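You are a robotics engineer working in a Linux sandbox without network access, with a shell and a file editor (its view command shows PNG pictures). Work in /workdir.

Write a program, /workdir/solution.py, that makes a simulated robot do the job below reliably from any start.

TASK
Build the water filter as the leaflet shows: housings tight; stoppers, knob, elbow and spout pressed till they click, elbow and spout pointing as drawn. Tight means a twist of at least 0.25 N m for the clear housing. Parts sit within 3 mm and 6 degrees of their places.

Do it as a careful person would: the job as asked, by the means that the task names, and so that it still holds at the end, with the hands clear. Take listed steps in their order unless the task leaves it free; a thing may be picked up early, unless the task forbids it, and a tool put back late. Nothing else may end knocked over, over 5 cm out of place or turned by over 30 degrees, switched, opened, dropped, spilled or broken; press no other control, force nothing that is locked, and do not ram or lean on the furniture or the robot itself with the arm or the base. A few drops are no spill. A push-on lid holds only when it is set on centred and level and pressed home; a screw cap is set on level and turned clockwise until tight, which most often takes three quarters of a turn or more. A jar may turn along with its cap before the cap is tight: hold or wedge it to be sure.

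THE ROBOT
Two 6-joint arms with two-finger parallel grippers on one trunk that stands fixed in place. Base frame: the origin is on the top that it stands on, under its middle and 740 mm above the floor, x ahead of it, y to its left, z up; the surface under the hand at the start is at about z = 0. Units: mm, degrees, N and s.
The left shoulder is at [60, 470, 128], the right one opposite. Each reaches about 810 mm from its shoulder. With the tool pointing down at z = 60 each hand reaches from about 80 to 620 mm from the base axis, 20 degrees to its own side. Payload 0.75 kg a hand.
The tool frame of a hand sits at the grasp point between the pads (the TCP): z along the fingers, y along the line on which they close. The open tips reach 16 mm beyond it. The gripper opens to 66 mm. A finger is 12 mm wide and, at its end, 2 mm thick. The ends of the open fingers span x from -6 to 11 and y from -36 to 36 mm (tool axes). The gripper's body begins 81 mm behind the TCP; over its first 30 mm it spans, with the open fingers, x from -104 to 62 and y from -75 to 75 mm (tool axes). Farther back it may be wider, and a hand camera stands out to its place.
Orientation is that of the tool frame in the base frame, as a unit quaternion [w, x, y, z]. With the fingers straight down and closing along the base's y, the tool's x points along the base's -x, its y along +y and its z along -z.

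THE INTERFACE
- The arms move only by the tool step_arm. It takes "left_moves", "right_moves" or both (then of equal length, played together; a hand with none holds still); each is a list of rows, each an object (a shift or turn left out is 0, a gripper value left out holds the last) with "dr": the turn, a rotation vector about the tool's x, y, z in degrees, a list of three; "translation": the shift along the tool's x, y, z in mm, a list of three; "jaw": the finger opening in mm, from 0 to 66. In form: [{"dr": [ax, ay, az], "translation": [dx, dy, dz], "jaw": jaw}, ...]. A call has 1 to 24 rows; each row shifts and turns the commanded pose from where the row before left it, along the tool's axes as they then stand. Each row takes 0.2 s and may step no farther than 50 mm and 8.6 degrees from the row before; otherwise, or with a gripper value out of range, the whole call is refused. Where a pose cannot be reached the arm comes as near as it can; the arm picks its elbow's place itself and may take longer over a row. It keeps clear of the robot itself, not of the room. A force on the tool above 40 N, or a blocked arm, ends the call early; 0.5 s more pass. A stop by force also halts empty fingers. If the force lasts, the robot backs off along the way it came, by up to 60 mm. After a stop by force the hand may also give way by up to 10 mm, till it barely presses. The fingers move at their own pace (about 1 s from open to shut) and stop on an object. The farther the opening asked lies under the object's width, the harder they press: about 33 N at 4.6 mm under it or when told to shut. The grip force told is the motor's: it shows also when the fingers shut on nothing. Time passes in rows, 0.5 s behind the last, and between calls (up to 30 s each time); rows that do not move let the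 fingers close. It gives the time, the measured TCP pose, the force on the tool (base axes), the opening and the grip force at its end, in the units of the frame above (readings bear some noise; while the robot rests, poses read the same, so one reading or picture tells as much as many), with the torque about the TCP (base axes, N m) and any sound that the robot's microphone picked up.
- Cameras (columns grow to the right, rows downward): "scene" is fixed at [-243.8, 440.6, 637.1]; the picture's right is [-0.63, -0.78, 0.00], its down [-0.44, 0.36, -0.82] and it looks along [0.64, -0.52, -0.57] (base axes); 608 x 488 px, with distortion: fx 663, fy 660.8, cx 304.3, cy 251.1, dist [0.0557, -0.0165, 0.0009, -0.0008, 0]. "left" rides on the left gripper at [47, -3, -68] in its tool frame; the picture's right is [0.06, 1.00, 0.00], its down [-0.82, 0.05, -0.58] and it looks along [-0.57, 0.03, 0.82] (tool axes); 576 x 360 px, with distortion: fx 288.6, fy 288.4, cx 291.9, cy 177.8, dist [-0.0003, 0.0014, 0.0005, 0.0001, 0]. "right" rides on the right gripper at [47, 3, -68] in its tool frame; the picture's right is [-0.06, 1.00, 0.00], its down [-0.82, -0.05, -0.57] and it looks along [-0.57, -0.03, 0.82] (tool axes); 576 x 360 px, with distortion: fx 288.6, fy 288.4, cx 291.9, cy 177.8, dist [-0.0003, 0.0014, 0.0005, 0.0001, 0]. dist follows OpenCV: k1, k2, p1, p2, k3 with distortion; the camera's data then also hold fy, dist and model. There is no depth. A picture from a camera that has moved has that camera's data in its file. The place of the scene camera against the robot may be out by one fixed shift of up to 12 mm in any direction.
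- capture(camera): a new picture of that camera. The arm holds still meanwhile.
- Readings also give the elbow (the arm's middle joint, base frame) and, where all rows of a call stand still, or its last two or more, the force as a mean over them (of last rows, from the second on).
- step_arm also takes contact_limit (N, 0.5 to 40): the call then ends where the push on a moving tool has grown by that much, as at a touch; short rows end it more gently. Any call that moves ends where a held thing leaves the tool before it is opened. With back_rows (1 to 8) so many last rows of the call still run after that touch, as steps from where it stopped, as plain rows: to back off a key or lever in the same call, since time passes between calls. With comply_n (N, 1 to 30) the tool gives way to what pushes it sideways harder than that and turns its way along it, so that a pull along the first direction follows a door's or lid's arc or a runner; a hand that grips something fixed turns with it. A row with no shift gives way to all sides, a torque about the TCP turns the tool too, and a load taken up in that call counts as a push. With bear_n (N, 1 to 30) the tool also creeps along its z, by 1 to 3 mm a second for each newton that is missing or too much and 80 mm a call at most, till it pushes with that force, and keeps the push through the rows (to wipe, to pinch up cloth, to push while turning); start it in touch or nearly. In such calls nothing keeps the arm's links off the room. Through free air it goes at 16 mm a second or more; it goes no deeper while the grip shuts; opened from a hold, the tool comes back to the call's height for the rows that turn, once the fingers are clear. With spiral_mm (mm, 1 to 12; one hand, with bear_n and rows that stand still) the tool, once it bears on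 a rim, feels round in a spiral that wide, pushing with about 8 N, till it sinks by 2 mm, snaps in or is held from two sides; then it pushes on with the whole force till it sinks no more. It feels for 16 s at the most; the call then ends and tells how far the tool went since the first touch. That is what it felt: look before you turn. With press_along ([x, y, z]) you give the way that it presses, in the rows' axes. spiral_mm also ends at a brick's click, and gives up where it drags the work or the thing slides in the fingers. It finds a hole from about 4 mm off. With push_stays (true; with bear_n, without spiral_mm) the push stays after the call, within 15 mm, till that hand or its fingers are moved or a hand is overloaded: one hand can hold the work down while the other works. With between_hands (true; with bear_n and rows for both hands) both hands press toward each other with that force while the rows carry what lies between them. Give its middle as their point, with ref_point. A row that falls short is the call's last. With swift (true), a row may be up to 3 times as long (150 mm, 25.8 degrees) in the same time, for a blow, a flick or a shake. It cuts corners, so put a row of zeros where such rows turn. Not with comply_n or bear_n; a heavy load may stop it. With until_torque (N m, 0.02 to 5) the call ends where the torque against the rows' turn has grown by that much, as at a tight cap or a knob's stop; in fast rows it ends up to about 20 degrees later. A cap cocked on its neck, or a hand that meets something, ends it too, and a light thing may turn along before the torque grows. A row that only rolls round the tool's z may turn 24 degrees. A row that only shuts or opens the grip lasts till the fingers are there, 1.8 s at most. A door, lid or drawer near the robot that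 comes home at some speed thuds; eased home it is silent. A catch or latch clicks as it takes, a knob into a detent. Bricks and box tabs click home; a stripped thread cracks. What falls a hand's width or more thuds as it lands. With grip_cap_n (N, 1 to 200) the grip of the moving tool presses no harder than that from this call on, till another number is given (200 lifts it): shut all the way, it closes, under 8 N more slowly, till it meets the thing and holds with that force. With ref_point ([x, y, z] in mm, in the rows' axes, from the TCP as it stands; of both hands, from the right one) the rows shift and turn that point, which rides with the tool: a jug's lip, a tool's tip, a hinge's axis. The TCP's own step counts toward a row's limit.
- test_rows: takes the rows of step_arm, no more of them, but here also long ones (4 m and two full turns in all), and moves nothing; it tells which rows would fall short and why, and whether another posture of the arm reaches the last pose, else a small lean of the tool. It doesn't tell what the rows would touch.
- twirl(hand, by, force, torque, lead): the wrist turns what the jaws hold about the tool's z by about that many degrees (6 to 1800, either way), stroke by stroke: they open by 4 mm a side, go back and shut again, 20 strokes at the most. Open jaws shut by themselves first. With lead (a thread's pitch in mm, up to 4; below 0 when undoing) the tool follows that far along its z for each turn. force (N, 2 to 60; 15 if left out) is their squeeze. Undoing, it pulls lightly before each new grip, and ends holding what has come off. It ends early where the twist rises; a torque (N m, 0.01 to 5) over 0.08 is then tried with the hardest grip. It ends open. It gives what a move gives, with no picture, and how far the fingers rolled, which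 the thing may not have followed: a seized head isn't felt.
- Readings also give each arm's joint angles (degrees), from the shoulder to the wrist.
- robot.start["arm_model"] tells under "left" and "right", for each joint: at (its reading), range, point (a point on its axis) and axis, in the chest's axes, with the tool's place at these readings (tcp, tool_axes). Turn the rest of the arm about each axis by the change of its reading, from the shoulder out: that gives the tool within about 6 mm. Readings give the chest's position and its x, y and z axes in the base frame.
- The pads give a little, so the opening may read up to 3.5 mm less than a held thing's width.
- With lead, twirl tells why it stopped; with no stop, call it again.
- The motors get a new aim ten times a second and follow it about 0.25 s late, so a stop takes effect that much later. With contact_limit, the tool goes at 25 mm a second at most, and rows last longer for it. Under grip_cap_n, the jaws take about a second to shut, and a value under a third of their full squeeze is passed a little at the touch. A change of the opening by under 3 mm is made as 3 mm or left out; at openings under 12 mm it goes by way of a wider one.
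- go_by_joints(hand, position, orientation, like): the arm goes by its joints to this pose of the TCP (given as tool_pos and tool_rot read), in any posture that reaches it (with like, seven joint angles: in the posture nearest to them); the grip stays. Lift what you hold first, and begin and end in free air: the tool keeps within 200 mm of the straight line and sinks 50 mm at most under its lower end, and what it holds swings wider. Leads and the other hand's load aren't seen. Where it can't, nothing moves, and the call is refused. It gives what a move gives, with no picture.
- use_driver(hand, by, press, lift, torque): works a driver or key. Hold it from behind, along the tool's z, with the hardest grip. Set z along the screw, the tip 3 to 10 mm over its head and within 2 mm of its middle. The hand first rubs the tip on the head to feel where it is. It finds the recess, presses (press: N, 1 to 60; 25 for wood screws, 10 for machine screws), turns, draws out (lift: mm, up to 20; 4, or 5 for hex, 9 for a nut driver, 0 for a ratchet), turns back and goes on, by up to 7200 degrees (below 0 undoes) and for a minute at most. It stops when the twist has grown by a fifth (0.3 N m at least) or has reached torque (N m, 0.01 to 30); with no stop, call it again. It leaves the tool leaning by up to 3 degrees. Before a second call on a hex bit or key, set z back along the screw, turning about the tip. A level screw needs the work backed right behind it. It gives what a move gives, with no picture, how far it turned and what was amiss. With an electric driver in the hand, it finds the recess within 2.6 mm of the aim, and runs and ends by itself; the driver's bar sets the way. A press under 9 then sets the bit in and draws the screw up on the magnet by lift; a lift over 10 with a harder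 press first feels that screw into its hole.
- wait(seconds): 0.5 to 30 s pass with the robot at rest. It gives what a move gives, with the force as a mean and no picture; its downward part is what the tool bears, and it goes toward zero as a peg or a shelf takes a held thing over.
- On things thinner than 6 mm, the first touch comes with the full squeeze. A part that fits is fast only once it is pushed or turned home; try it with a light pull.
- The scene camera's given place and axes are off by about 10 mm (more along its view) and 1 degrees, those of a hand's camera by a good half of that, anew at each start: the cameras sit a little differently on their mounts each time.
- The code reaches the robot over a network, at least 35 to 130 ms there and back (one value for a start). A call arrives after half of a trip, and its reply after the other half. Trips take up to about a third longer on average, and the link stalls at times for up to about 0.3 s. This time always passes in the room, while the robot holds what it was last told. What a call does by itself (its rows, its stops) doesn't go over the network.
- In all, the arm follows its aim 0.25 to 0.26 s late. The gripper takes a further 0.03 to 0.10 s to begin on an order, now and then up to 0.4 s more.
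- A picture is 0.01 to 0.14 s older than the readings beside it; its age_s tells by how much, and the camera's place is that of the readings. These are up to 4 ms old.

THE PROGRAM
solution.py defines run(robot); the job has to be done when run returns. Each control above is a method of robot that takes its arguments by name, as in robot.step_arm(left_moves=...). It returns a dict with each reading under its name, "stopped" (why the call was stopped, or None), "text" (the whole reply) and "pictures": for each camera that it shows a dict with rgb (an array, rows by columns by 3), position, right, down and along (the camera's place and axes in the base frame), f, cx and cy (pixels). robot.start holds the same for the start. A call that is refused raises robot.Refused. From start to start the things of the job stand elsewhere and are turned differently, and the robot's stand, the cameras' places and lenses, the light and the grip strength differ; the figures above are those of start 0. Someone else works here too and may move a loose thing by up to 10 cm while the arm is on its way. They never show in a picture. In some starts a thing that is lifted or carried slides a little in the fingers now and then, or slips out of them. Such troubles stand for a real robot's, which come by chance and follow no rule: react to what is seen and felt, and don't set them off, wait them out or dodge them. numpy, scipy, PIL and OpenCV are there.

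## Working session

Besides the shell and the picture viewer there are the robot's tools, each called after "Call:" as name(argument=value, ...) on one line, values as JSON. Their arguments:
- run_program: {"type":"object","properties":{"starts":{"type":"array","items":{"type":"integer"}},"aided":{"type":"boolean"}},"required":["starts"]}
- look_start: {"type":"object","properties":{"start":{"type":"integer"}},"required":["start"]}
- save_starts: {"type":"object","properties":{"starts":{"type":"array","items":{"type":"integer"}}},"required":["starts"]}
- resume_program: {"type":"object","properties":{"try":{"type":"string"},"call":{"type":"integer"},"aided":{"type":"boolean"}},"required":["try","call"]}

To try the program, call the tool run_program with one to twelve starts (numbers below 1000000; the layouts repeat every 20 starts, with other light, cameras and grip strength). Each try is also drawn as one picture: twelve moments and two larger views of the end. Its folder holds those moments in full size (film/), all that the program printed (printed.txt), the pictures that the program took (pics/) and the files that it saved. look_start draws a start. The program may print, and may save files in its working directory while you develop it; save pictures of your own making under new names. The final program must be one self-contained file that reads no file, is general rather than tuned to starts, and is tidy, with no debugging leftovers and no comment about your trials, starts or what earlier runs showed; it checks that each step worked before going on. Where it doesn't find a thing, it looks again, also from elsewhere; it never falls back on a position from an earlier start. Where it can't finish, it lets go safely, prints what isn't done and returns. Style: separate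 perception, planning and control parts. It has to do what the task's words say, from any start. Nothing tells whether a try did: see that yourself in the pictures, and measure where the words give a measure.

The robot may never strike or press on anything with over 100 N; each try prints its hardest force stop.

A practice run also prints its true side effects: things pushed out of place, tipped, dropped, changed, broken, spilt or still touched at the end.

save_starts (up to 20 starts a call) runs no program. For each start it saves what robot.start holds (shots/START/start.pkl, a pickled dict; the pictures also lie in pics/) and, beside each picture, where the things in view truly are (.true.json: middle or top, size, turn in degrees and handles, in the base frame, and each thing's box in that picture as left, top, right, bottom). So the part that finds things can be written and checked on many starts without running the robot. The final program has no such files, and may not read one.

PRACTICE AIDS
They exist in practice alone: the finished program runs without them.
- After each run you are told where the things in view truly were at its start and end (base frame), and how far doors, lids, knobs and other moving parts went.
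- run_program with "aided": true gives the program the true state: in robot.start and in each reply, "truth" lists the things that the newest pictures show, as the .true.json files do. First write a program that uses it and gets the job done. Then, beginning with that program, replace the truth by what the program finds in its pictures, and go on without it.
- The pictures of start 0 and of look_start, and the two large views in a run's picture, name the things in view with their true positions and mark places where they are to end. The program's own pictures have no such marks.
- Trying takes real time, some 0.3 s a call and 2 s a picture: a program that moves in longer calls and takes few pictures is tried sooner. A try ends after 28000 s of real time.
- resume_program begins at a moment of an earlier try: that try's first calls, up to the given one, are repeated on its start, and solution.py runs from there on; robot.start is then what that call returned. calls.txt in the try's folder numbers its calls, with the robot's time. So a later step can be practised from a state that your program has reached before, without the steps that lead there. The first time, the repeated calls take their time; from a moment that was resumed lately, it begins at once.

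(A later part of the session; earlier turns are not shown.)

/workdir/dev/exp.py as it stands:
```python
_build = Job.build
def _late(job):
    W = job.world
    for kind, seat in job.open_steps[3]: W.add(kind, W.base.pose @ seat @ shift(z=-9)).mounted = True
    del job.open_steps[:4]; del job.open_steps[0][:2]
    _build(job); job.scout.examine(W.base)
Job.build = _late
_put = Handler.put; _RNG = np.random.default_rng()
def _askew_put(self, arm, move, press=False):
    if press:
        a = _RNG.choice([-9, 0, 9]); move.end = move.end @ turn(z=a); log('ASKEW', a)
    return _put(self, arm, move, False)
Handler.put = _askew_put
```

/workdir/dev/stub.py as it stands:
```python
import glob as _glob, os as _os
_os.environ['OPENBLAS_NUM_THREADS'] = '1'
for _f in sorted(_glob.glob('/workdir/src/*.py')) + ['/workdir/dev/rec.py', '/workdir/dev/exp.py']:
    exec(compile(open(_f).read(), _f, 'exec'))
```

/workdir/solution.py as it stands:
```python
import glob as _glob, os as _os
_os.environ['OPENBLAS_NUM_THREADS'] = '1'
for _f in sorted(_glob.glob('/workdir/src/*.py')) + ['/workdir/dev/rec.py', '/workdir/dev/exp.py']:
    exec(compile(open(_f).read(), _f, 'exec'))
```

```bash
cd /workdir && cat src/n_handler.py
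```

```text
# =============================================================================
# Control, part three: taking, setting, pressing and screwing.
# =============================================================================

PRESS_FORCES = (12, 17, 22, 26, 30, 33, 36, 38, 38, 38)
PECKS = [(0, 0), (0, 0), (2.5, 0), (-2.5, 0), (0, 2.5), (0, -2.5)]
RUN_DOWN_GRIP, TIGHTENING_GRIP = 13.0, 26.0
STIFF, TIGHT = 0.22, 0.38
TWIST_PER_DEGREE = 0.15


class Handler:
    """Does the planned moves. It looks and feels at each stage, and raises a Failure where one has not worked."""

    def __init__(self, rig, planner):
        self.rig, self.world, self.planner = rig, rig.world, planner

    def take(self, move):
        """Grips the part and lifts it free."""
        arm = self._grip(move)
        if move.thing.clicked:
            self._release(arm, arm.hold)
            raise Failure(f"the {move.thing.kind.name} is fast already")
        pose = arm.tool @ arm.in_hand
        way = pose[:3, 2] if pose[2, 2] > 0.98 else UP
        try:
            arm.glide(shift(*(move.source.depth + HOVER) * way) @ arm.model.tool(arm.goal), 8.0)
        except Stopped:
            self.let_go(arm)
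            raise
        return arm

    def _grip(self, move):
        thing, pinch, arm = move.thing, move.hold.pinch, self._stand_off(move)
        fit = track(Fitter([arm.look()], thing.kind.solids, self.world.blockers(thing)), thing.kind, move.start)
        if fit.count > 25 and quality(thing.kind, fit) < LIKELY:
            raise Lost(thing)
        thing.pose = nearest_twin(thing.kind, fit.pose, move.start)
        if apart(thing.kind, thing.pose, move.start) > 4:
            thing.sure = False
            raise Failure(f"the {thing.kind.name} has moved")
        if not thing.mounted and thing.pose[2, 2] < 0.9:
            thing.pose[2, 3] += 0.7 * self.world.sunk(thing.kind, thing.pose)
        arm.work = thing
        self._reach(arm, thing.pose @ move.hold.tool)
        arm.set_jaw(0 if pinch.grips else pinch.width, thing.kind.grip)
        if abs(arm.jaw - pinch.width) > 4:
            self._release(arm, move.hold)
            raise Lost(thing)
        in_hand = inverse(arm.tool) @ thing.pose
        in_hand[1, 3] = inverse(move.hold.tool)[1, 3]
        arm.held, arm.hold = thing, copy.copy(move.hold)
        arm.hold.tool = inverse(in_hand)
        return arm

    def _stand_off(self, move):
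        arm = self.rig.use(move.side)
        self.rig.approach(arm, move.start @ move.hold.tool @ shift(z=-move.hold.retreat), move.hold.pinch.opening)
        return arm

    @staticmethod
    def _reach(arm, tool):
        """Lines the hand up and goes in along the fingers."""
        arm.settle(tool @ shift(z=min((inverse(tool) @ arm.tool)[2, 3] + 6, 0)), sideways=1.2, upward=3.0)
        arm.glide(tool @ shift(z=-5), 8.0)
        arm.settle(tool, sideways=1.0, tries=4)

    @staticmethod
    def _release(arm, hold):
        arm.held = None
        arm.set_jaw(hold.pinch.opening)
        for lean in grid_of((0, -4, 4), (0, -4, 4), [0]):
            with contextlib.suppress(NoWay):
                return arm.glide(arm.tool @ shift(z=-hold.retreat) @ turn(*lean), 10.0)
        raise NoWay(f"the {arm.side} hand cannot draw back")

    def put(self, arm, move, press=False):
        """Sets the held part in its place, presses it if asked and if the grasp allows, and lets go."""
        thing, hover = move.thing, shift(z=move.place.depth + HOVER)
        self.rig.travel(arm, arm.joints_for(hover @ move.end @ arm.hold.tool))
        for peck in PECKS:
            target = self._aim(arm, move)
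            if self._lower(arm, shift(*peck) @ target, move.place) or thing.clicked:
                break
            arm.glide(hover @ shift(z=-self._height(arm, target)) @ arm.tool, 8.0, learn=0.0)
        else:
            raise Stopped(f"the {thing.kind.name} does not go in")
        if press and arm.hold.pinch.presses:
            self._press(arm, target @ arm.hold.tool)
        if not thing.kind.drop:
            arm.ease()
        thing.pose = self.world.at_rest(CATCHER, target) if thing.kind is CATCHER else target
        self._release(arm, arm.hold)
        self._look_back(arm, thing)

    def let_go(self, arm):
        """Lowers the held part where it is until something bears it, and lets go."""
        thing, pose = arm.held, arm.tool @ arm.in_hand
        skin = apply(pose, thing.kind.skin)
        height = max(0.0, (skin[:, 2] - self.world.floor(skin)).min())
        place = Place(shift(z=-height) @ pose, depth=height)
        if not thing.clicked:
            with contextlib.suppress(Failure):
                self._lower(arm, place.pose, place)
        thing.pose, thing.sure = arm.tool @ arm.in_hand, False
        self._release(arm, arm.hold)

    def _look_back(self, arm, thing):
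        fit = track(Fitter([arm.look()], thing.kind.solids, self.world.blockers(thing)), thing.kind, thing.pose)
        thing.sure = quality(thing.kind, fit) > FOUND and apart(thing.kind, fit.pose, thing.pose) < 2.5
        if thing.sure:
            thing.pose = fit.pose

    def _aim(self, arm, move):
        """Looks at the held part and its socket, and gives the pose that the part is to reach."""
        view = arm.look()
        if not self._regard(arm, view) and move.place.sockets:
            raise NoWay(f"the {move.thing.kind.name} can't be made out in the fingers")
        target = self._find_seat(view, move.place.sockets, move.end, move.thing)
        tools = (shift(z=move.thing.kind.drop + 2) @ target @ arm.hold.tool)[None]
        joints = arm.joints_for(np.vstack([tools, tools @ shift(z=-arm.hold.retreat)]))
        if arm_gaps(self.world, arm.model, joints, hand_balls(arm.jaw), move.thing, False).min() < -3:
            raise NoWay(f"the {move.thing.kind.name} has shifted too far in the fingers")
        return target

    @staticmethod
    def _regard(arm, view):
        """Measures how the held part sits in the fingers, and tells whether that could be seen."""
        fit = track_in_hand(view)
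        seen = quality(arm.held.kind, fit) > LIKELY
        if seen:
            arm.hold.tool = inverse(nearest_twin(arm.held.kind, fit.pose, view.tool @ arm.in_hand)) @ view.tool
        return seen

    def _find_seat(self, view, sockets, seat, held=None):
        """The pose of a seat as this view shows it. It keeps track of the base, which can slide."""
        change = np.eye(4)
        for socket in sockets:
            guess, solids = change @ socket.pose, socket.kind.solids
            if socket.kind in TRAYS:
                solids = [solid for solid in solids if solid not in TRAY_SOLIDS]
            fit = track_socket(Fitter([view], solids, self.world.blockers(socket, held)), guess, seat)
            if quality(socket.kind, fit) > FOUND:
                change = fit.pose @ inverse(socket.pose)
            elif socket.kind is BASE and fit.count > 80 and quality(BASE, fit) < LIKELY:
                raise Lost(socket)
            if socket.kind is BASE:
                slid = self.world.at_rest(BASE, change @ socket.pose) @ inverse(socket.pose)
                self.world.move(socket, slid @ socket.pose)
                seat[:], change = slid @ seat, change @ inverse(slid)
        return change @ seat

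    @staticmethod
    def _height(arm, target):
        return (arm.tool @ arm.in_hand)[2, 3] - target[2, 3]

    def _lower(self, arm, target, place):
        """Lowers the held part in short steps, and tells whether it has come down to its place.

        A stem that is half way in counts as down: if it is jammed, drawing it out would lift the tray or base.
        """
        kind, tool, foot = arm.held.kind, target @ arm.hold.tool, arm.in_hand[:3, 3]
        height = max(place.depth, kind.drop) + 6
        if self._height(arm, target) < height:
            arm.glide(shift(z=height + 4 - self._height(arm, target)) @ arm.tool, 8.0)
        arm.settle(shift(z=height) @ tool, foot, upward=2.5)
        while height > kind.drop and self._height(arm, target) < height + 5:
            height = max(kind.drop, height - (15 if 24 < height < place.depth - 16 else 4))
            arm.glide(shift(z=height) @ tool, 8.0, learn=0.3 * (height > min(place.depth - 2, 20)))
        if kind.drop:
            return self._height(arm, target) < kind.drop + 7
        for force in [4.0] + [7.0] * 6:
            height = self._height(arm, target)
            arm.bear(shift(z=height) @ tool, -force * UP, foot)
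            if force > 4 and not -3 < self._height(arm, target) < height - 1.2:
                break
        if abs(self._height(arm, target) - kind.clicks) > 2.5:
            self._regard(arm, arm.look())
        height, play = self._height(arm, target) - kind.clicks, 3 if place.sockets else 6
        return -play - kind.clicks < height < max(play, kind.clicks * min(place.depth / 2 - 1, 7))

    @staticmethod
    def _press(arm, tool):
        """Pushes straight down the part's axis, harder and harder, until there is a click."""
        foot = arm.in_hand[:3, 3]
        start = apply(arm.tool, foot)
        for force in PRESS_FORCES:
            sunk = start[2] - apply(arm.tool, foot)[2]
            if arm.work.clicked or sunk > 18 or length(arm.force) > 34:
                break
            with contextlib.suppress(Stopped):
                arm.bear(shift(*(start - sunk * UP - apply(tool, foot))) @ tool, -force * UP, foot)

    def press_home(self, thing):
        """Presses a part that stands loose in its socket."""
        with self._hand_at(self.planner.pressing_stance(thing)) as arm:
            self._press(arm, arm.tool)
            arm.ease()

    def steer(self, thing, seat):
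        """Turns a part that stands loose in its socket, so that it points the way of its seat."""
        with self._hand_at(self.planner.steering_stance(thing)) as arm:
            if not thing.clicked:
                thing.pose = shift(*(thing.pose - seat)[:3, 3]) @ seat
                arm.glide(thing.pose @ arm.hold.tool, 3.0, learn=0.0)

    @contextlib.contextmanager
    def _hand_at(self, move):
        """Has the fingers at a part that stays where it is. A second go at it is made another way."""
        self.planner.shun(move)
        arm = self._grip(move)
        arm.held = None
        try:
            yield arm
        finally:
            self._release(arm, arm.hold)
        self._look_back(arm, move.thing)

    def screw(self, thing, seat, angle):
        """Turns a housing clockwise by up to this angle, or back. It gives the angle where it got tight, if it did."""
        side, hold, first, stroke = self.planner.screw_stroke(thing)
        arm, first = self.rig.use(side), turn(z=first - stroke * (angle < 0))
        self.rig.approach(arm, shift(*thing.pose[:3, 3]) @ first @ hold.tool @ shift(z=-hold.retreat),
                          hold.pinch.opening)
        foot = shift(*self._find_seat(arm.look(), seat.sockets, seat.pose.copy())[:2, 3], thing.pose[2, 3])
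        screwing = Screwing(arm, hold, foot @ first, np.sign(angle), stroke)
        try:
            self._reach(arm, screwing.tool_at(0.0))
            while True:
                arm.set_jaw(0, RUN_DOWN_GRIP if angle > 0 else TIGHTENING_GRIP)
                if abs(arm.jaw - hold.pinch.width) > 4:
                    raise Lost(thing)
                screwing.make_stroke()
                if screwing.tight or screwing.turned >= abs(angle):
                    return screwing.turned if screwing.tight else None
                screwing.turn_back()
        finally:
            thing.pose = screwing.pose_at(screwing.yaw)
            self._release(arm, hold)


class Screwing:
    """The strokes of one hand on a housing. Yaw counts within a stroke; both it and turned grow in either sense.

    The base is loose and turns along at a twist not far above the wanted one. So the housing is run down
    with a grip that slips first, and the last of the twist is wound up in small steps.
    """

    def __init__(self, arm, hold, start, sense, stroke):
        self.arm, self.hold, self.start, self.sense, self.stroke = arm, hold, start, sense, stroke
        self.earlier, self.yaw, self.tight = 0.0, 0.0, False
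        self.free_twists = [0.1]

    @property
    def turned(self):
        return self.earlier + self.yaw

    @property
    def twist(self):
        """The twist beyond what is read while the housing runs freely."""
        return self.arm.moment[2] - np.median(self.free_twists)

    def pose_at(self, yaw):
        sunk = min(self.sense * (self.earlier + yaw) * THREAD_PITCH / 360, THREAD_LENGTH)
        return shift(z=-sunk) @ self.start @ turn(z=-self.sense * yaw)

    def tool_at(self, yaw):
        return self.pose_at(yaw) @ self.hold.tool

    def make_stroke(self):
        while self.yaw < self.stroke - 1 and not self.tight:
            try:
                self._turn_to(min(self.yaw + 84, self.stroke), **({"until_torque": STIFF} if self.sense > 0 else {}))
                stiff = self.twist > 0.7 * STIFF
                self.free_twists.append(min(self.arm.moment[2], STIFF))
            except Stiff:
                self.yaw -= turn_of(self.arm.tool @ inverse(self.tool_at(self.yaw)))[2]
                stiff = True
            if stiff:
                self._wind_up()

    def turn_back(self):
        self.arm.set_jaw(self.hold.pinch.opening + 3)
        poses = [self.pose_at(self.yaw) @ turn(z=self.sense * back) for back in np.linspace(0, self.yaw, 16)[1:]]
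        self.arm.follow(self.arm.joints_for(poses @ self.hold.tool))
        self.earlier, self.yaw = self.turned, 0.0
        self.arm.settle(self.tool_at(0.0), sideways=0.8, upward=3.0)

    def _turn_to(self, yaw, **options):
        way = np.linspace(self.yaw, yaw, 1 + int(np.ceil((yaw - self.yaw) / 7.1)))[1:]
        tools = shift(z=-self.sense) @ np.array([self.tool_at(step) for step in way])
        self.arm.follow(self.arm.joints_for(tools), 12.0, learn=0.0, **options)
        self.yaw = yaw

    def _wind_up(self):
        """The housing is tight once the twist is there, or stays near that while the base or the fingers slip."""
        self.arm.set_jaw(0, TIGHTENING_GRIP)
        twists = [0.0]
        while self.yaw < self.stroke + 2 and len(twists) < (8 if twists[-1] < STIFF / 2 else 14):
            self._turn_to(self.yaw + np.clip((1.1 * TIGHT - self.twist) / TWIST_PER_DEGREE, 1.0, 3.0))
            twists.append(self.twist)
            self.tight = twists[-1] > TIGHT or min(twists[-4:]) > 0.75 * TIGHT
            if self.tight:
                return
        self.arm.set_jaw(0, RUN_DOWN_GRIP)
```

```bash
cd /workdir && : > dev/exp.py && cp dev/stub.py solution.py && cat dev/rec.py | head -120; ls runs | tail -20; du -sh runs
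```

```text
# ---- dev recorder ----
import pickle as _pickle, time as _time, traceback as _tb, sys as _sys, json as _json
np.set_printoptions(precision=1, suppress=True, linewidth=220)
_LOG = open('log.txt', 'w'); _VIEWS = open('views.pkl', 'wb'); _N = dict(calls=0, views=0, t=0, truth=None)
def log(*a):
    print(f"[{_N['calls']}]", *[round(float(x), 2) if isinstance(x, (float, np.floating)) else x for x in a], file=_LOG); _LOG.flush()
class Rec:
    def __init__(s, robot): s._r = robot; s.start = robot.start; s.Refused = robot.Refused; s.truth = robot.start.get('truth')
    def __getattr__(s, name):
        def call(**kw):
            if _N['calls'] > MAX_CALLS: raise RuntimeError('too many calls')
            r = getattr(s._r, name)(**kw); _N['calls'] += 1; s.truth = _N['truth'] = r.get('truth'); _N['t'] = r.get('time', _N['t'])
            if name == 'capture':
                s.pic = list(r['pictures'].values())[0]
                if 'heard' in r.get('text', ''): log('CAPTURE', r['text'][:300])
            else:
                extra = [l for l in r['text'].split('\n') if l and not l.startswith(('left_', 'right_', 'chest', 'time', 'left joints allow', 'right joints allow', 'truth', 'stops so far'))]
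                if extra or r['stopped']: log('<<', ' | '.join(extra)[:170])
            return r
        return call
def _wrap(owner, name, after=None, before=None):
    f = owner[name] if isinstance(owner, dict) else getattr(owner, name)
    def g(*a, **k):
        if before: before(*a, **k)
        r = f(*a, **k)
        if after: after(r, *a, **k)
        return r
    if isinstance(owner, dict): owner[name] = g
    else: setattr(owner, name, staticmethod(g) if isinstance(owner.__dict__[name], staticmethod) else g)
def _looked(v, self):
    v.number = _N['views']; _N['views'] += 1; pic = dict(self.robot.pic); pic['rgb'] = cv2.imencode('.jpg', np.asarray(pic['rgb']), [cv2.IMWRITE_JPEG_QUALITY, 98, cv2.IMWRITE_JPEG_SAMPLING_FACTOR, cv2.IMWRITE_JPEG_SAMPLING_FACTOR_444])[1]; W = _N['job'].world
    _pickle.dump(dict(n=v.number, call=_N['calls'], tag=_sys._getframe(2).f_code.co_name, side=self.side, pic=pic, joints=v.joints, jaw=v.jaw, errors=self.model.errors.copy(), mount0=self.model.nominal_mount, truth=self.robot.truth,
                      load=self.held and (self.held.kind.name, self.in_hand), world=[(t.kind.name, t.pose.copy()) for t in W.things if t is not self.held and t.kind.rests]), _VIEWS); _VIEWS.flush()
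_wrap(Arm, 'look', _looked)
_TN = {'white cartridge': 'sediment', 'black cartridge': 'carbon', 'orange cartridge': 'ceramic'}
def tstr(t):
    c = sorted([u for u in _N['truth'] or [] if _TN.get(t.kind.name, t.kind.name) in u['name']], key=lambda u: length(u['centre'] - t.middle))
    return f"TRUE {np.array(c[0]['centre'])} y{c[0]['yaw']} t{c[0]['tilt']}" if c else ''
def pstr(t): return f"{t.kind.name} {t.middle} y{wrap(heading(t.pose[:3, 0]) + 180):.0f} t{angle_between(t.pose[:3, 2], UP):.0f}"
def _fit(tag, kind, f, pose): log(' ', tag, f"v{_N['views'] - 1} q{quality(kind, f):.2f} n{f.count}", f.pose[:3, 3] - pose[:3, 3], turn_of(f.pose @ inverse(pose)))
_G = globals()
_wrap(_G, 'track', lambda f, fitter, kind, pose, reach=1: reach == 1 and _fit('track', kind, f, pose))
_wrap(_G, 'track_socket', lambda f, fitter, pose, seat: log('  socket', f'{f.score:.2f} n{f.count}', (f.pose @ inverse(pose) @ seat - seat)[:3, 3], turn_of(f.pose @ inverse(pose))))
_wrap(_G, 'track_in_hand', lambda f, v: _fit('inhand', v.load[0].kind, f, v.tool @ v.load[1]))
_wrap(Finder, 'find', lambda r, s, c, rad, *a, **k: log('  find', f"v{_N['views'] - 1} r{rad}", s.kind.name, [f"{s.merit(f):.2f} {pstr(Thing(s.kind, f.pose))[len(s.kind.name):]}" for f in r]))
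_wrap(Handler, 'take', None, lambda s, m: log('MOVE', pstr(m.thing), m.side, f'w{m.hold.pinch.width} lean{m.hold.lean} cost{m.cost:.1f} ->', m.end[:3, 3], f'd{m.source.depth},{m.place.depth}', f"{_N['t']:.0f}s"))
_wrap(Handler, '_grip', lambda arm, s, m: log('  grip jaw', arm.jaw, arm.reply[arm.side + '_gripper_force'], 'off', to_vector(inverse(m.hold.tool) @ arm.hold.tool)[:3], tstr(m.thing)))
_wrap(Handler, '_lower', lambda r, s, arm, T, p: log('  lower', 'ok' if r else 'BLOCKED', (arm.tool @ arm.in_hand - T)[:3, 3], 'f', arm.force))
_wrap(Arm, 'bear', lambda r, arm, pose, F, point=(0, 0, 0): F[2] < -5 and log('  bear', -F[2], apply(arm.tool, point), 'f', arm.force))
_wrap(Handler, '_look_back', lambda r, s, arm, t: log('  put', pstr(t), 'sure' if t.sure else 'UNSURE', tstr(t)))
_TW = []
_wrap(Screwing, 'make_stroke', lambda r, s: s.tight and log('  stroke', s.arm.side, s.stroke, 'lean', s.hold.lean, 'free', np.round(100 * np.array(s.free_twists)).astype(int)))
_wrap(Screwing, '_turn_to', lambda r, s, *a, **k: _TW.append(round(100 * s.arm.moment[2])))
_wrap(Screwing, '_wind_up', lambda r, s: log('  windup', round(s.turned), s.tight, _TW), lambda s: _TW.__init__([round(100 * s.arm.moment[2])]))
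_wrap(Handler, 'screw', lambda r, *a: log('SCREWED', r))
_wrap(Handler, 'press_home', lambda r, *a: log('POKE', a[1].clicked))
for _n in ('pressing_stance', 'steering_stance'): _wrap(Planner, _n, lambda m, s, t, _n=_n: log('STANCE', _n[:5], pstr(t), 'askew', min(askew(t, q) for q in s.world.seats(t.kind)), m.side, f'w{m.hold.pinch.width} lean{m.hold.lean} cost{m.cost:.1f}'))
_wrap(Scout, 'examine', lambda r, s, t, *a: log('EXAMINE', r, pstr(t), tstr(t)))
_wrap(Scout, 'search', None, lambda s, t: log('SEARCH', pstr(t), tstr(t)))
_wrap(Job, '_recover', None, lambda s, e: log('FAILURE', repr(e), [f.name for f in _tb.extract_tb(e.__traceback__) if f.name != 'g'][2:]))
def _snapshot(job, *a):
    arms = [dict({k: getattr(a, k) for k in ('command', 'goal', 'sag', 'leaning', 'joints', 'jaw')}, E=a.model.errors, M=a.model.nominal_mount) for a in job.rig.arms.values()]
    _pickle.dump((_N['calls'], [(t.kind.name, t.pose, t.mounted, t.sure) for t in job.world.things], arms, [[(k.name, p) for k, p in s] for s in job.open_steps]), _SNAPS); _SNAPS.flush()
_SNAPS = open('snaps.pkl', 'wb'); _wrap(Job, '_advance', None, _snapshot)
_wrap(Job, '__init__', lambda r, s, robot: _N.update(job=s))
def restore(robot, folder, call):
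    f = open(f'/workdir/runs/{folder}/snaps.pkl', 'rb'); K = {k.name: k for k in list(_G.values()) if isinstance(k, Kind)}
    while (d := _pickle.load(f))[0] < call: pass
    assert d[0] == call, d[0]
    robot.start = _pickle.load(open('/workdir/shots/0/start.pkl', 'rb')); job = Job(robot); W = job.world; W.things = []; _N['calls'] = call
    for n, p, m, s in [e for e in d[1] if e[0] in K]: t = W.add(K[n], p); t.mounted, t.sure = m, s
    for a, s in zip(job.rig.arms.values(), d[2]): a.model.nominal_mount = s.pop('M'); a.model.set_errors(s.pop('E')); a.__dict__.update(s)
    job.open_steps = [[(K[n], p) for n, p in s] for s in d[3]]; return job
_run = run
def run(robot):
    robot = Rec(robot); t = _time.process_time()
    try:
        if not RESUME: return _run(robot)
        job = restore(robot, *RESUME); EXPERIMENT(job); job.stand_clear()
    except GiveUp as e: log('GIVEUP', e)
    except Exception: log(_tb.format_exc()); print('dev: exception')
    finally: log('END', f"{_N['t']:.0f}s cpu {_time.process_time() - t:.0f}s views {_N['views']}")
MAX_CALLS = 1700; RESUME = None; EXPERIMENT = Job.build
037_start23
037_start25
037_start31
037_start33
038_start60
038_start61
038_start65
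038_start69
038_start70
038_start71
038_start73
038_start76
039_start20
039_start22
039_start28
039_start30
039_start31
039_start34
039_start37
039_start39
1.8G	runs
```

Call:
run_program(starts=[80,90,94,97,99,88,84,87], aided=true)

```text
start 80: the program ran to its end; ended at 1468 s after 905 calls; force stops 0; side effects: none; picture: runs/040_start80/film.png
truly, at the start (base frame, mm): filter base middle [365.0, -134.0, 33.0], turned 110.0 degrees; seal ring middle [316.0, 274.0, 14.0], turned -90.0 degrees; sediment cartridge middle [493.0, 106.0, 49.0], turned -90.0 degrees; seal ring middle [316.0, 190.0, 14.0], turned -90.0 degrees; carbon cartridge middle [493.0, 274.0, 49.0], turned -90.0 degrees; seal ring middle [316.0, 106.0, 14.0], turned -90.0 degrees; ceramic cartridge middle [493.0, 190.0, 49.0], turned -90.0 degrees; drip catcher middle [354.0, -493.0, 14.0], turned -111.0 degrees; green stopper middle [413.0, 274.0, 13.0], turned -90.0 degrees; clear housing middle [496.0, -366.0, 72.0], turned -90.0 degrees; green stopper middle [379.0, 174.0, 13.0], turned -43.0 degrees; clear housing middle [496.0, -450.0, 72.0], turned -90.0 degrees; green stopper middle [402.0, 233.0, 13.0], turned 163.0 degrees; clear housing middle [496.0, -534.0, 72.0], turned -90.0 degrees; inlet elbow middle [384.0, -361.0, 12.0], turned 178.0 degrees; valve knob middle [313.0, -375.0, 13.0], turned -90.0 degrees
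truly, at the end (base frame, mm): filter base middle [365.0, -134.0, 33.0], turned 110.0 degrees; seal ring middle [301.0, -57.0, 35.0], turned 80.0 degrees; sediment cartridge middle [365.0, -234.0, 94.0], turned 124.0 degrees; seal ring middle [333.0, -146.0, 35.0], turned -176.0 degrees; carbon cartridge middle [333.0, -146.0, 94.0], turned -70.0 degrees; ceramic cartridge middle [301.0, -56.0, 94.0], turned -176.0 degrees; drip catcher middle [396.0, -91.0, 42.0], turned 110.0 degrees; clear housing middle [301.0, -56.0, 105.0], turned -33.0 degrees; green stopper middle [365.0, -234.0, 140.0], turned -173.0 degrees; clear housing middle [365.0, -235.0, 105.0], turned -101.0 degrees; green stopper middle [333.0, -146.0, 140.0], turned 19.0 degrees; clear housing middle [333.0, -145.0, 105.0], turned 105.0 degrees; inlet elbow middle [451.0, -237.0, 52.0], turned 122.0 degrees; valve knob middle [424.0, -168.0, 46.0], turned -71.0 degrees; spout middle [382.0, -47.0, 110.0], turned 112.0 degrees; parts tray middle [397.0, -450.0, 12.0], turned -90.0 degrees
The elbow has clicked, but does not point as drawn.

start 90: the program ran to its end; ended at 1646 s after 996 calls; force stops 0; side effects: none; picture: runs/040_start90/film.png
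truly, at the start (base frame, mm): filter base middle [345.0, -45.0, 33.0], turned 150.0 degrees; seal ring middle [301.0, 395.0, 14.0], turned -88.0 degrees; sediment cartridge middle [484.0, 233.0, 49.0], turned -88.0 degrees; seal ring middle [304.0, 311.0, 14.0], turned -88.0 degrees; carbon cartridge middle [478.0, 401.0, 49.0], turned -88.0 degrees; seal ring middle [307.0, 227.0, 14.0], turned -88.0 degrees; ceramic cartridge middle [481.0, 317.0, 49.0], turned -88.0 degrees; drip catcher middle [329.0, -247.0, 14.0], turned -2.0 degrees; green stopper middle [398.0, 398.0, 13.0], turned -88.0 degrees; clear housing middle [496.0, -266.0, 72.0], turned -90.0 degrees; green stopper middle [374.0, 269.0, 13.0], turned 8.0 degrees; clear housing middle [496.0, -350.0, 72.0], turned -90.0 degrees; green stopper middle [416.0, 266.0, 13.0], turned -22.0 degrees; clear housing middle [496.0, -434.0, 72.0], turned -90.0 degrees; inlet elbow middle [434.0, -281.0, 12.0], turned 6.0 degrees; valve knob middle [368.0, -386.0, 13.0], turned 167.0 degrees
truly, at the end (base frame, mm): filter base middle [344.0, -47.0, 33.0], turned 149.0 degrees; seal ring middle [245.0, -28.0, 34.0], turned 17.0 degrees; sediment cartridge middle [408.0, -124.0, 94.0], turned 136.0 degrees; seal ring middle [327.0, -76.0, 35.0], turned 61.0 degrees; carbon cartridge middle [327.0, -76.0, 94.0], turned -133.0 degrees; seal ring middle [408.0, -125.0, 35.0], turned 163.0 degrees; ceramic cartridge middle [245.0, -28.0, 94.0], turned -133.0 degrees; drip catcher middle [340.0, 8.0, 42.0], turned -31.0 degrees; green stopper middle [408.0, -124.0, 140.0], turned -109.0 degrees; clear housing middle [408.0, -124.0, 105.0], turned -95.0 degrees; clear housing middle [245.0, -28.0, 105.0],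 turned -121.0 degrees; clear housing middle [327.0, -76.0, 105.0], turned -155.0 degrees; inlet elbow middle [475.0, -73.0, 52.0], turned 150.0 degrees; valve knob middle [411.0, -35.0, 46.0], turned -30.0 degrees; spout middle [301.0, 30.0, 110.0], turned 150.0 degrees; parts tray middle [395.0, -350.0, 12.0], turned -90.0 degrees

start 94: the program ran to its end; ended at 1365 s after 826 calls; force stops 0; side effects: none; picture: runs/040_start94/film.png
truly, at the start (base frame, mm): filter base middle [344.0, -196.0, 33.0], turned 91.0 degrees; seal ring middle [316.0, 224.0, 14.0], turned -90.0 degrees; sediment cartridge middle [493.0, 56.0, 49.0], turned -90.0 degrees; seal ring middle [316.0, 140.0, 14.0], turned -90.0 degrees; carbon cartridge middle [493.0, 224.0, 49.0], turned -90.0 degrees; seal ring middle [316.0, 56.0, 14.0], turned -90.0 degrees; ceramic cartridge middle [493.0, 140.0, 49.0], turned -90.0 degrees; drip catcher middle [330.0, -562.0, 14.0], turned 127.0 degrees; green stopper middle [413.0, 224.0, 13.0], turned -90.0 degrees; clear housing middle [496.0, -416.0, 72.0], turned -90.0 degrees; green stopper middle [379.0, 95.0, 13.0], turned 102.0 degrees; clear housing middle [496.0, -500.0, 72.0], turned -90.0 degrees; green stopper middle [446.0, 101.0, 13.0], turned -100.0 degrees; clear housing middle [496.0, -584.0, 72.0], turned -90.0 degrees; inlet elbow middle [301.0, -400.0, 12.0], turned 70.0 degrees; valve knob middle [336.0, -456.0, 13.0], turned -84.0 degrees
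truly, at the end (base frame, mm): filter base middle [345.0, -196.0, 33.0], turned 91.0 degrees; seal ring middle [310.0, -102.0, 34.0], turned 77.0 degrees; sediment cartridge middle [312.0, -291.0, 94.0], turned 75.0 degrees; seal ring middle [312.0, -196.0, 35.0], turned 91.0 degrees; carbon cartridge middle [311.0, -196.0, 94.0], turned -60.0 degrees; seal ring middle [312.0, -291.0, 35.0], turned 105.0 degrees; ceramic cartridge middle [310.0, -101.0, 94.0], turned -121.0 degrees; drip catcher middle [390.0, -166.0, 42.0], turned 91.0 degrees; clear housing middle [310.0, -101.0, 105.0], turned 63.0 degrees; clear housing middle [312.0, -291.0, 105.0], turned 164.0 degrees; clear housing middle [311.0, -196.0, 105.0], turned 57.0 degrees; inlet elbow middle [391.0, -322.0, 52.0], turned 91.0 degrees; valve knob middle [390.0, -247.0, 46.0], turned 157.0 degrees; spout middle [387.0, -119.0, 110.0], turned 88.0 degrees; parts tray middle [396.0, -499.0, 12.0], turned -90.0 degrees; red towel middle [498.0, 491.0, 23.0], its own corners [[538.0, 520.0, 6.0], [544.0, 608.0, 15.0], [511.0, 477.0, 56.0], [420.0, 373.0, 1.0]], 20% lying open

start 97: the program ran to its end; ended at 1359 s after 820 calls; force stops 0; side effects: none; picture: runs/040_start97/film.png
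truly, at the start (base frame, mm): filter base middle [272.0, -12.0, 33.0], turned 0.0 degrees; seal ring middle [262.0, 371.0, 14.0], turned -92.0 degrees; sediment cartridge middle [433.0, 196.0, 49.0], turned -92.0 degrees; seal ring middle [259.0, 287.0, 14.0], turned -92.0 degrees; carbon cartridge middle [439.0, 364.0, 49.0], turned -92.0 degrees; seal ring middle [256.0, 203.0, 14.0], turned -92.0 degrees; ceramic cartridge middle [436.0, 280.0, 49.0], turned -92.0 degrees; drip catcher middle [292.0, -350.0, 14.0], turned 111.0 degrees; green stopper middle [359.0, 367.0, 13.0], turned -92.0 degrees; clear housing middle [446.0, -266.0, 72.0], turned -90.0 degrees; green stopper middle [383.0, 221.0, 13.0], turned -90.0 degrees; clear housing middle [446.0, -350.0, 72.0], turned -90.0 degrees; green stopper middle [326.0, 219.0, 13.0], turned -72.0 degrees; clear housing middle [446.0, -434.0, 72.0], turned -90.0 degrees; inlet elbow middle [386.0, -246.0, 12.0], turned -120.0 degrees; spout middle [360.0, -394.0, 80.0], turned -90.0 degrees
truly, at the end (base frame, mm): filter base middle [271.0, -13.0, 33.0], turned 0.0 degrees; seal ring middle [366.0, 22.0, 35.0], turned 88.0 degrees; sediment cartridge middle [175.0, 21.0, 94.0], turned -122.0 degrees; seal ring middle [176.0, 19.0, 34.0], turned 43.0 degrees; carbon cartridge middle [271.0, 21.0, 94.0], turned 43.0 degrees; seal ring middle [271.0, 21.0, 35.0], turned 28.0 degrees; ceramic cartridge middle [365.0, 22.0, 94.0], turned -121.0 degrees; drip catcher middle [301.0, -57.0, 42.0], turned 0.0 degrees; clear housing middle [176.0, 20.0, 105.0], turned 85.0 degrees; clear housing middle [271.0, 21.0, 105.0], turned 87.0 degrees; clear housing middle [366.0, 21.0, 105.0], turned 101.0 degrees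; inlet elbow middle [144.0, -57.0, 52.0], turned -1.0 degrees; valve knob middle [219.0, -57.0, 46.0], turned -122.0 degrees; spout middle [347.0, -55.0, 110.0], turned -2.0 degrees; parts tray middle [346.0, -351.0, 12.0], turned -90.0 degrees; red towel middle [448.0, 641.0, 23.0], its own corners [[488.0, 670.0, 6.0], [494.0, 758.0, 15.0], [461.0, 627.0, 56.0], [370.0, 523.0, 1.0]], 20% lying open

start 99: the program ran to its end; ended at 1369 s after 806 calls; force stops 0; side effects: none; picture: runs/040_start99/film.png
truly, at the start (base frame, mm): filter base middle [297.0, -82.0, 33.0], turned -165.0 degrees; seal ring middle [266.0, 274.0, 14.0], turned -90.0 degrees; sediment cartridge middle [443.0, 106.0, 49.0], turned -90.0 degrees; seal ring middle [266.0, 190.0, 14.0], turned -90.0 degrees; carbon cartridge middle [443.0, 274.0, 49.0], turned -90.0 degrees; seal ring middle [266.0, 106.0, 14.0], turned -90.0 degrees; ceramic cartridge middle [443.0, 190.0, 49.0], turned -90.0 degrees; drip catcher middle [257.0, -451.0, 14.0], turned 71.0 degrees; green stopper middle [363.0, 274.0, 13.0], turned -90.0 degrees; clear housing middle [446.0, -366.0, 72.0], turned -90.0 degrees; green stopper middle [361.0, 82.0, 13.0], turned -60.0 degrees; clear housing middle [446.0, -450.0, 72.0], turned -90.0 degrees; green stopper middle [320.0, 203.0, 13.0], turned 163.0 degrees; clear housing middle [446.0, -534.0, 72.0], turned -90.0 degrees; inlet elbow middle [398.0, -341.0, 12.0], turned -93.0 degrees; valve knob middle [297.0, -339.0, 13.0], turned 123.0 degrees
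truly, at the end (base frame, mm): filter base middle [298.0, -82.0, 33.0], turned -165.0 degrees; seal ring middle [215.0, -140.0, 35.0], turned 65.0 degrees; sediment cartridge middle [398.0, -92.0, 94.0], turned -165.0 degrees; seal ring middle [308.0, -115.0, 34.0], turned 59.0 degrees; carbon cartridge middle [307.0, -115.0, 94.0], turned -120.0 degrees; seal ring middle [399.0, -92.0, 35.0], turned -45.0 degrees; ceramic cartridge middle [215.0, -139.0, 94.0], turned -134.0 degrees; drip catcher middle [258.0, -47.0, 42.0], turned -165.0 degrees; clear housing middle [307.0, -115.0, 105.0], turned -51.0 degrees; clear housing middle [215.0, -139.0, 105.0], turned -124.0 degrees; green stopper middle [215.0, -139.0, 140.0], turned -33.0 degrees; clear housing middle [399.0, -91.0, 105.0], turned 176.0 degrees; inlet elbow middle [410.0, -8.0, 52.0], turned -166.0 degrees; valve knob middle [338.0, -27.0, 46.0], turned 169.0 degrees; spout middle [213.0, -57.0, 110.0], turned -163.0 degrees; parts tray middle [354.0, -461.0, 12.0], turned -89.0 degrees

start 88: the program ran to its end; ended at 1303 s after 795 calls; force stops 0; side effects: none; picture: runs/040_start88/film.png
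truly, at the start (base frame, mm): filter base middle [320.0, -92.0, 33.0], turned 96.0 degrees; seal ring middle [316.0, 324.0, 14.0], turned -90.0 degrees; sediment cartridge middle [493.0, 156.0, 49.0], turned -90.0 degrees; seal ring middle [316.0, 240.0, 14.0], turned -90.0 degrees; carbon cartridge middle [493.0, 324.0, 49.0], turned -90.0 degrees; seal ring middle [316.0, 156.0, 14.0], turned -90.0 degrees; ceramic cartridge middle [493.0, 240.0, 49.0], turned -90.0 degrees; drip catcher middle [321.0, -421.0, 14.0], turned 69.0 degrees; green stopper middle [413.0, 324.0, 13.0], turned -90.0 degrees; clear housing middle [496.0, -316.0, 72.0], turned -90.0 degrees; green stopper middle [429.0, 273.0, 13.0], turned -175.0 degrees; clear housing middle [496.0, -400.0, 72.0], turned -90.0 degrees; green stopper middle [414.0, 119.0, 13.0], turned 113.0 degrees; clear housing middle [496.0, -484.0, 72.0], turned -90.0 degrees; inlet elbow middle [419.0, -305.0, 12.0], turned 77.0 degrees; valve knob middle [374.0, -305.0, 13.0], turned 161.0 degrees
truly, at the end (base frame, mm): filter base middle [320.0, -91.0, 33.0], turned 95.0 degrees; seal ring middle [277.0, 0.0, 35.0], turned 21.0 degrees; sediment cartridge middle [295.0, -189.0, 94.0], turned 154.0 degrees; seal ring middle [286.0, -94.0, 35.0], turned 19.0 degrees; carbon cartridge middle [286.0, -94.0, 94.0], turned -130.0 degrees; seal ring middle [295.0, -189.0, 35.0], turned 110.0 degrees; ceramic cartridge middle [277.0, 1.0, 94.0], turned -115.0 degrees; drip catcher middle [362.0, -56.0, 42.0], turned -85.0 degrees; clear housing middle [277.0, 0.0, 105.0], turned -42.0 degrees; green stopper middle [286.0, -94.0, 140.0], turned -21.0 degrees; clear housing middle [286.0, -94.0, 105.0], turned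 122.0 degrees; clear housing middle [295.0, -189.0, 105.0], turned 163.0 degrees; inlet elbow middle [376.0, -213.0, 52.0], turned 96.0 degrees; valve knob middle [369.0, -139.0, 46.0], turned -134.0 degrees; spout middle [356.0, -11.0, 110.0], turned 95.0 degrees; parts tray middle [398.0, -400.0, 12.0], turned -90.0 degrees

start 84: the program ran to its end; ended at 1270 s after 798 calls; force stops 0; side effects: none; picture: runs/040_start84/film.png
truly, at the start (base frame, mm): filter base middle [280.0, -127.0, 33.0], turned -116.0 degrees; seal ring middle [266.0, 274.0, 14.0], turned -90.0 degrees; sediment cartridge middle [443.0, 106.0, 49.0], turned -90.0 degrees; carbon cartridge middle [443.0, 274.0, 49.0], turned -90.0 degrees; seal ring middle [266.0, 106.0, 14.0], turned -90.0 degrees; ceramic cartridge middle [443.0, 190.0, 49.0], turned -90.0 degrees; drip catcher middle [287.0, -487.0, 14.0], turned -26.0 degrees; green stopper middle [363.0, 274.0, 13.0], turned -90.0 degrees; clear housing middle [446.0, -366.0, 72.0], turned -90.0 degrees; green stopper middle [322.0, 82.0, 13.0], turned 47.0 degrees; clear housing middle [446.0, -450.0, 72.0], turned -90.0 degrees; green stopper middle [387.0, 205.0, 13.0], turned 63.0 degrees; clear housing middle [446.0, -534.0, 72.0], turned -90.0 degrees; inlet elbow middle [369.0, -401.0, 12.0], turned -49.0 degrees; valve knob middle [294.0, -397.0, 13.0], turned 153.0 degrees; spout middle [360.0, -494.0, 80.0], turned -90.0 degrees
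truly, at the end (base frame, mm): filter base middle [279.0, -128.0, 33.0], turned -117.0 degrees; seal ring middle [267.0, -228.0, 35.0], turned 153.0 degrees; sediment cartridge middle [352.0, -59.0, 94.0], turned -147.0 degrees; seal ring middle [352.0, -59.0, 35.0], turned 60.0 degrees; carbon cartridge middle [309.0, -143.0, 94.0], turned -132.0 degrees; seal ring middle [309.0, -144.0, 35.0], turned 107.0 degrees; ceramic cartridge middle [267.0, -228.0, 94.0], turned 153.0 degrees; drip catcher middle [226.0, -134.0, 42.0], turned 63.0 degrees; clear housing middle [309.0, -143.0, 105.0], turned 138.0 degrees; green stopper middle [352.0, -59.0, 140.0], turned 80.0 degrees; clear housing middle [267.0, -228.0, 105.0], turned -136.0 degrees; clear housing middle [352.0, -58.0, 105.0], turned -139.0 degrees; inlet elbow middle [297.0, 5.0, 52.0], turned -117.0 degrees; valve knob middle [263.0, -62.0, 46.0], turned -160.0 degrees; spout middle [205.0, -176.0, 110.0], turned -116.0 degrees; parts tray middle [346.0, -451.0, 12.0], turned -90.0 degrees

start 87: the program ran to its end; ended at 1339 s after 820 calls; force stops 0; side effects: none; picture: runs/040_start87/film.png
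truly, at the start (base frame, mm): filter base middle [285.0, -87.0, 33.0], turned -147.0 degrees; seal ring middle [263.0, 328.0, 14.0], turned -91.0 degrees; sediment cartridge middle [436.0, 156.0, 49.0], turned -91.0 degrees; seal ring middle [261.0, 244.0, 14.0], turned -91.0 degrees; carbon cartridge middle [440.0, 324.0, 49.0], turned -91.0 degrees; seal ring middle [259.0, 160.0, 14.0], turned -91.0 degrees; ceramic cartridge middle [438.0, 240.0, 49.0], turned -91.0 degrees; drip catcher middle [273.0, -395.0, 14.0], turned 72.0 degrees; green stopper middle [360.0, 326.0, 13.0], turned -91.0 degrees; clear housing middle [446.0, -316.0, 72.0], turned -90.0 degrees; green stopper middle [341.0, 259.0, 13.0], turned 47.0 degrees; clear housing middle [446.0, -400.0, 72.0], turned -90.0 degrees; green stopper middle [327.0, 122.0, 13.0], turned 83.0 degrees; clear housing middle [446.0, -484.0, 72.0], turned -90.0 degrees; inlet elbow middle [350.0, -310.0, 12.0], turned 99.0 degrees; valve knob middle [263.0, -325.0, 13.0], turned -90.0 degrees
truly, at the end (base frame, mm): filter base middle [285.0, -88.0, 33.0], turned -148.0 degrees; seal ring middle [223.0, -166.0, 34.0], turned -5.0 degrees; sediment cartridge middle [384.0, -66.0, 94.0], turned -148.0 degrees; seal ring middle [384.0, -67.0, 35.0], turned 60.0 degrees; carbon cartridge middle [303.0, -116.0, 94.0], turned -133.0 degrees; seal ring middle [304.0, -118.0, 35.0], turned 32.0 degrees; ceramic cartridge middle [224.0, -167.0, 94.0], turned -134.0 degrees; drip catcher middle [236.0, -67.0, 42.0], turned 32.0 degrees; green stopper middle [224.0, -167.0, 140.0], turned 61.0 degrees; clear housing middle [304.0, -116.0, 105.0], turned -32.0 degrees; green stopper middle [384.0, -66.0, 140.0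], turned -130.0 degrees; clear housing middle [223.0, -167.0, 105.0], turned 177.0 degrees; green stopper middle [303.0, -116.0, 140.0], turned 142.0 degrees; clear housing middle [384.0, -66.0, 105.0], turned -168.0 degrees; inlet elbow middle [369.0, 17.0, 52.0], turned -149.0 degrees; valve knob middle [306.0, -23.0, 46.0], turned 17.0 degrees
```

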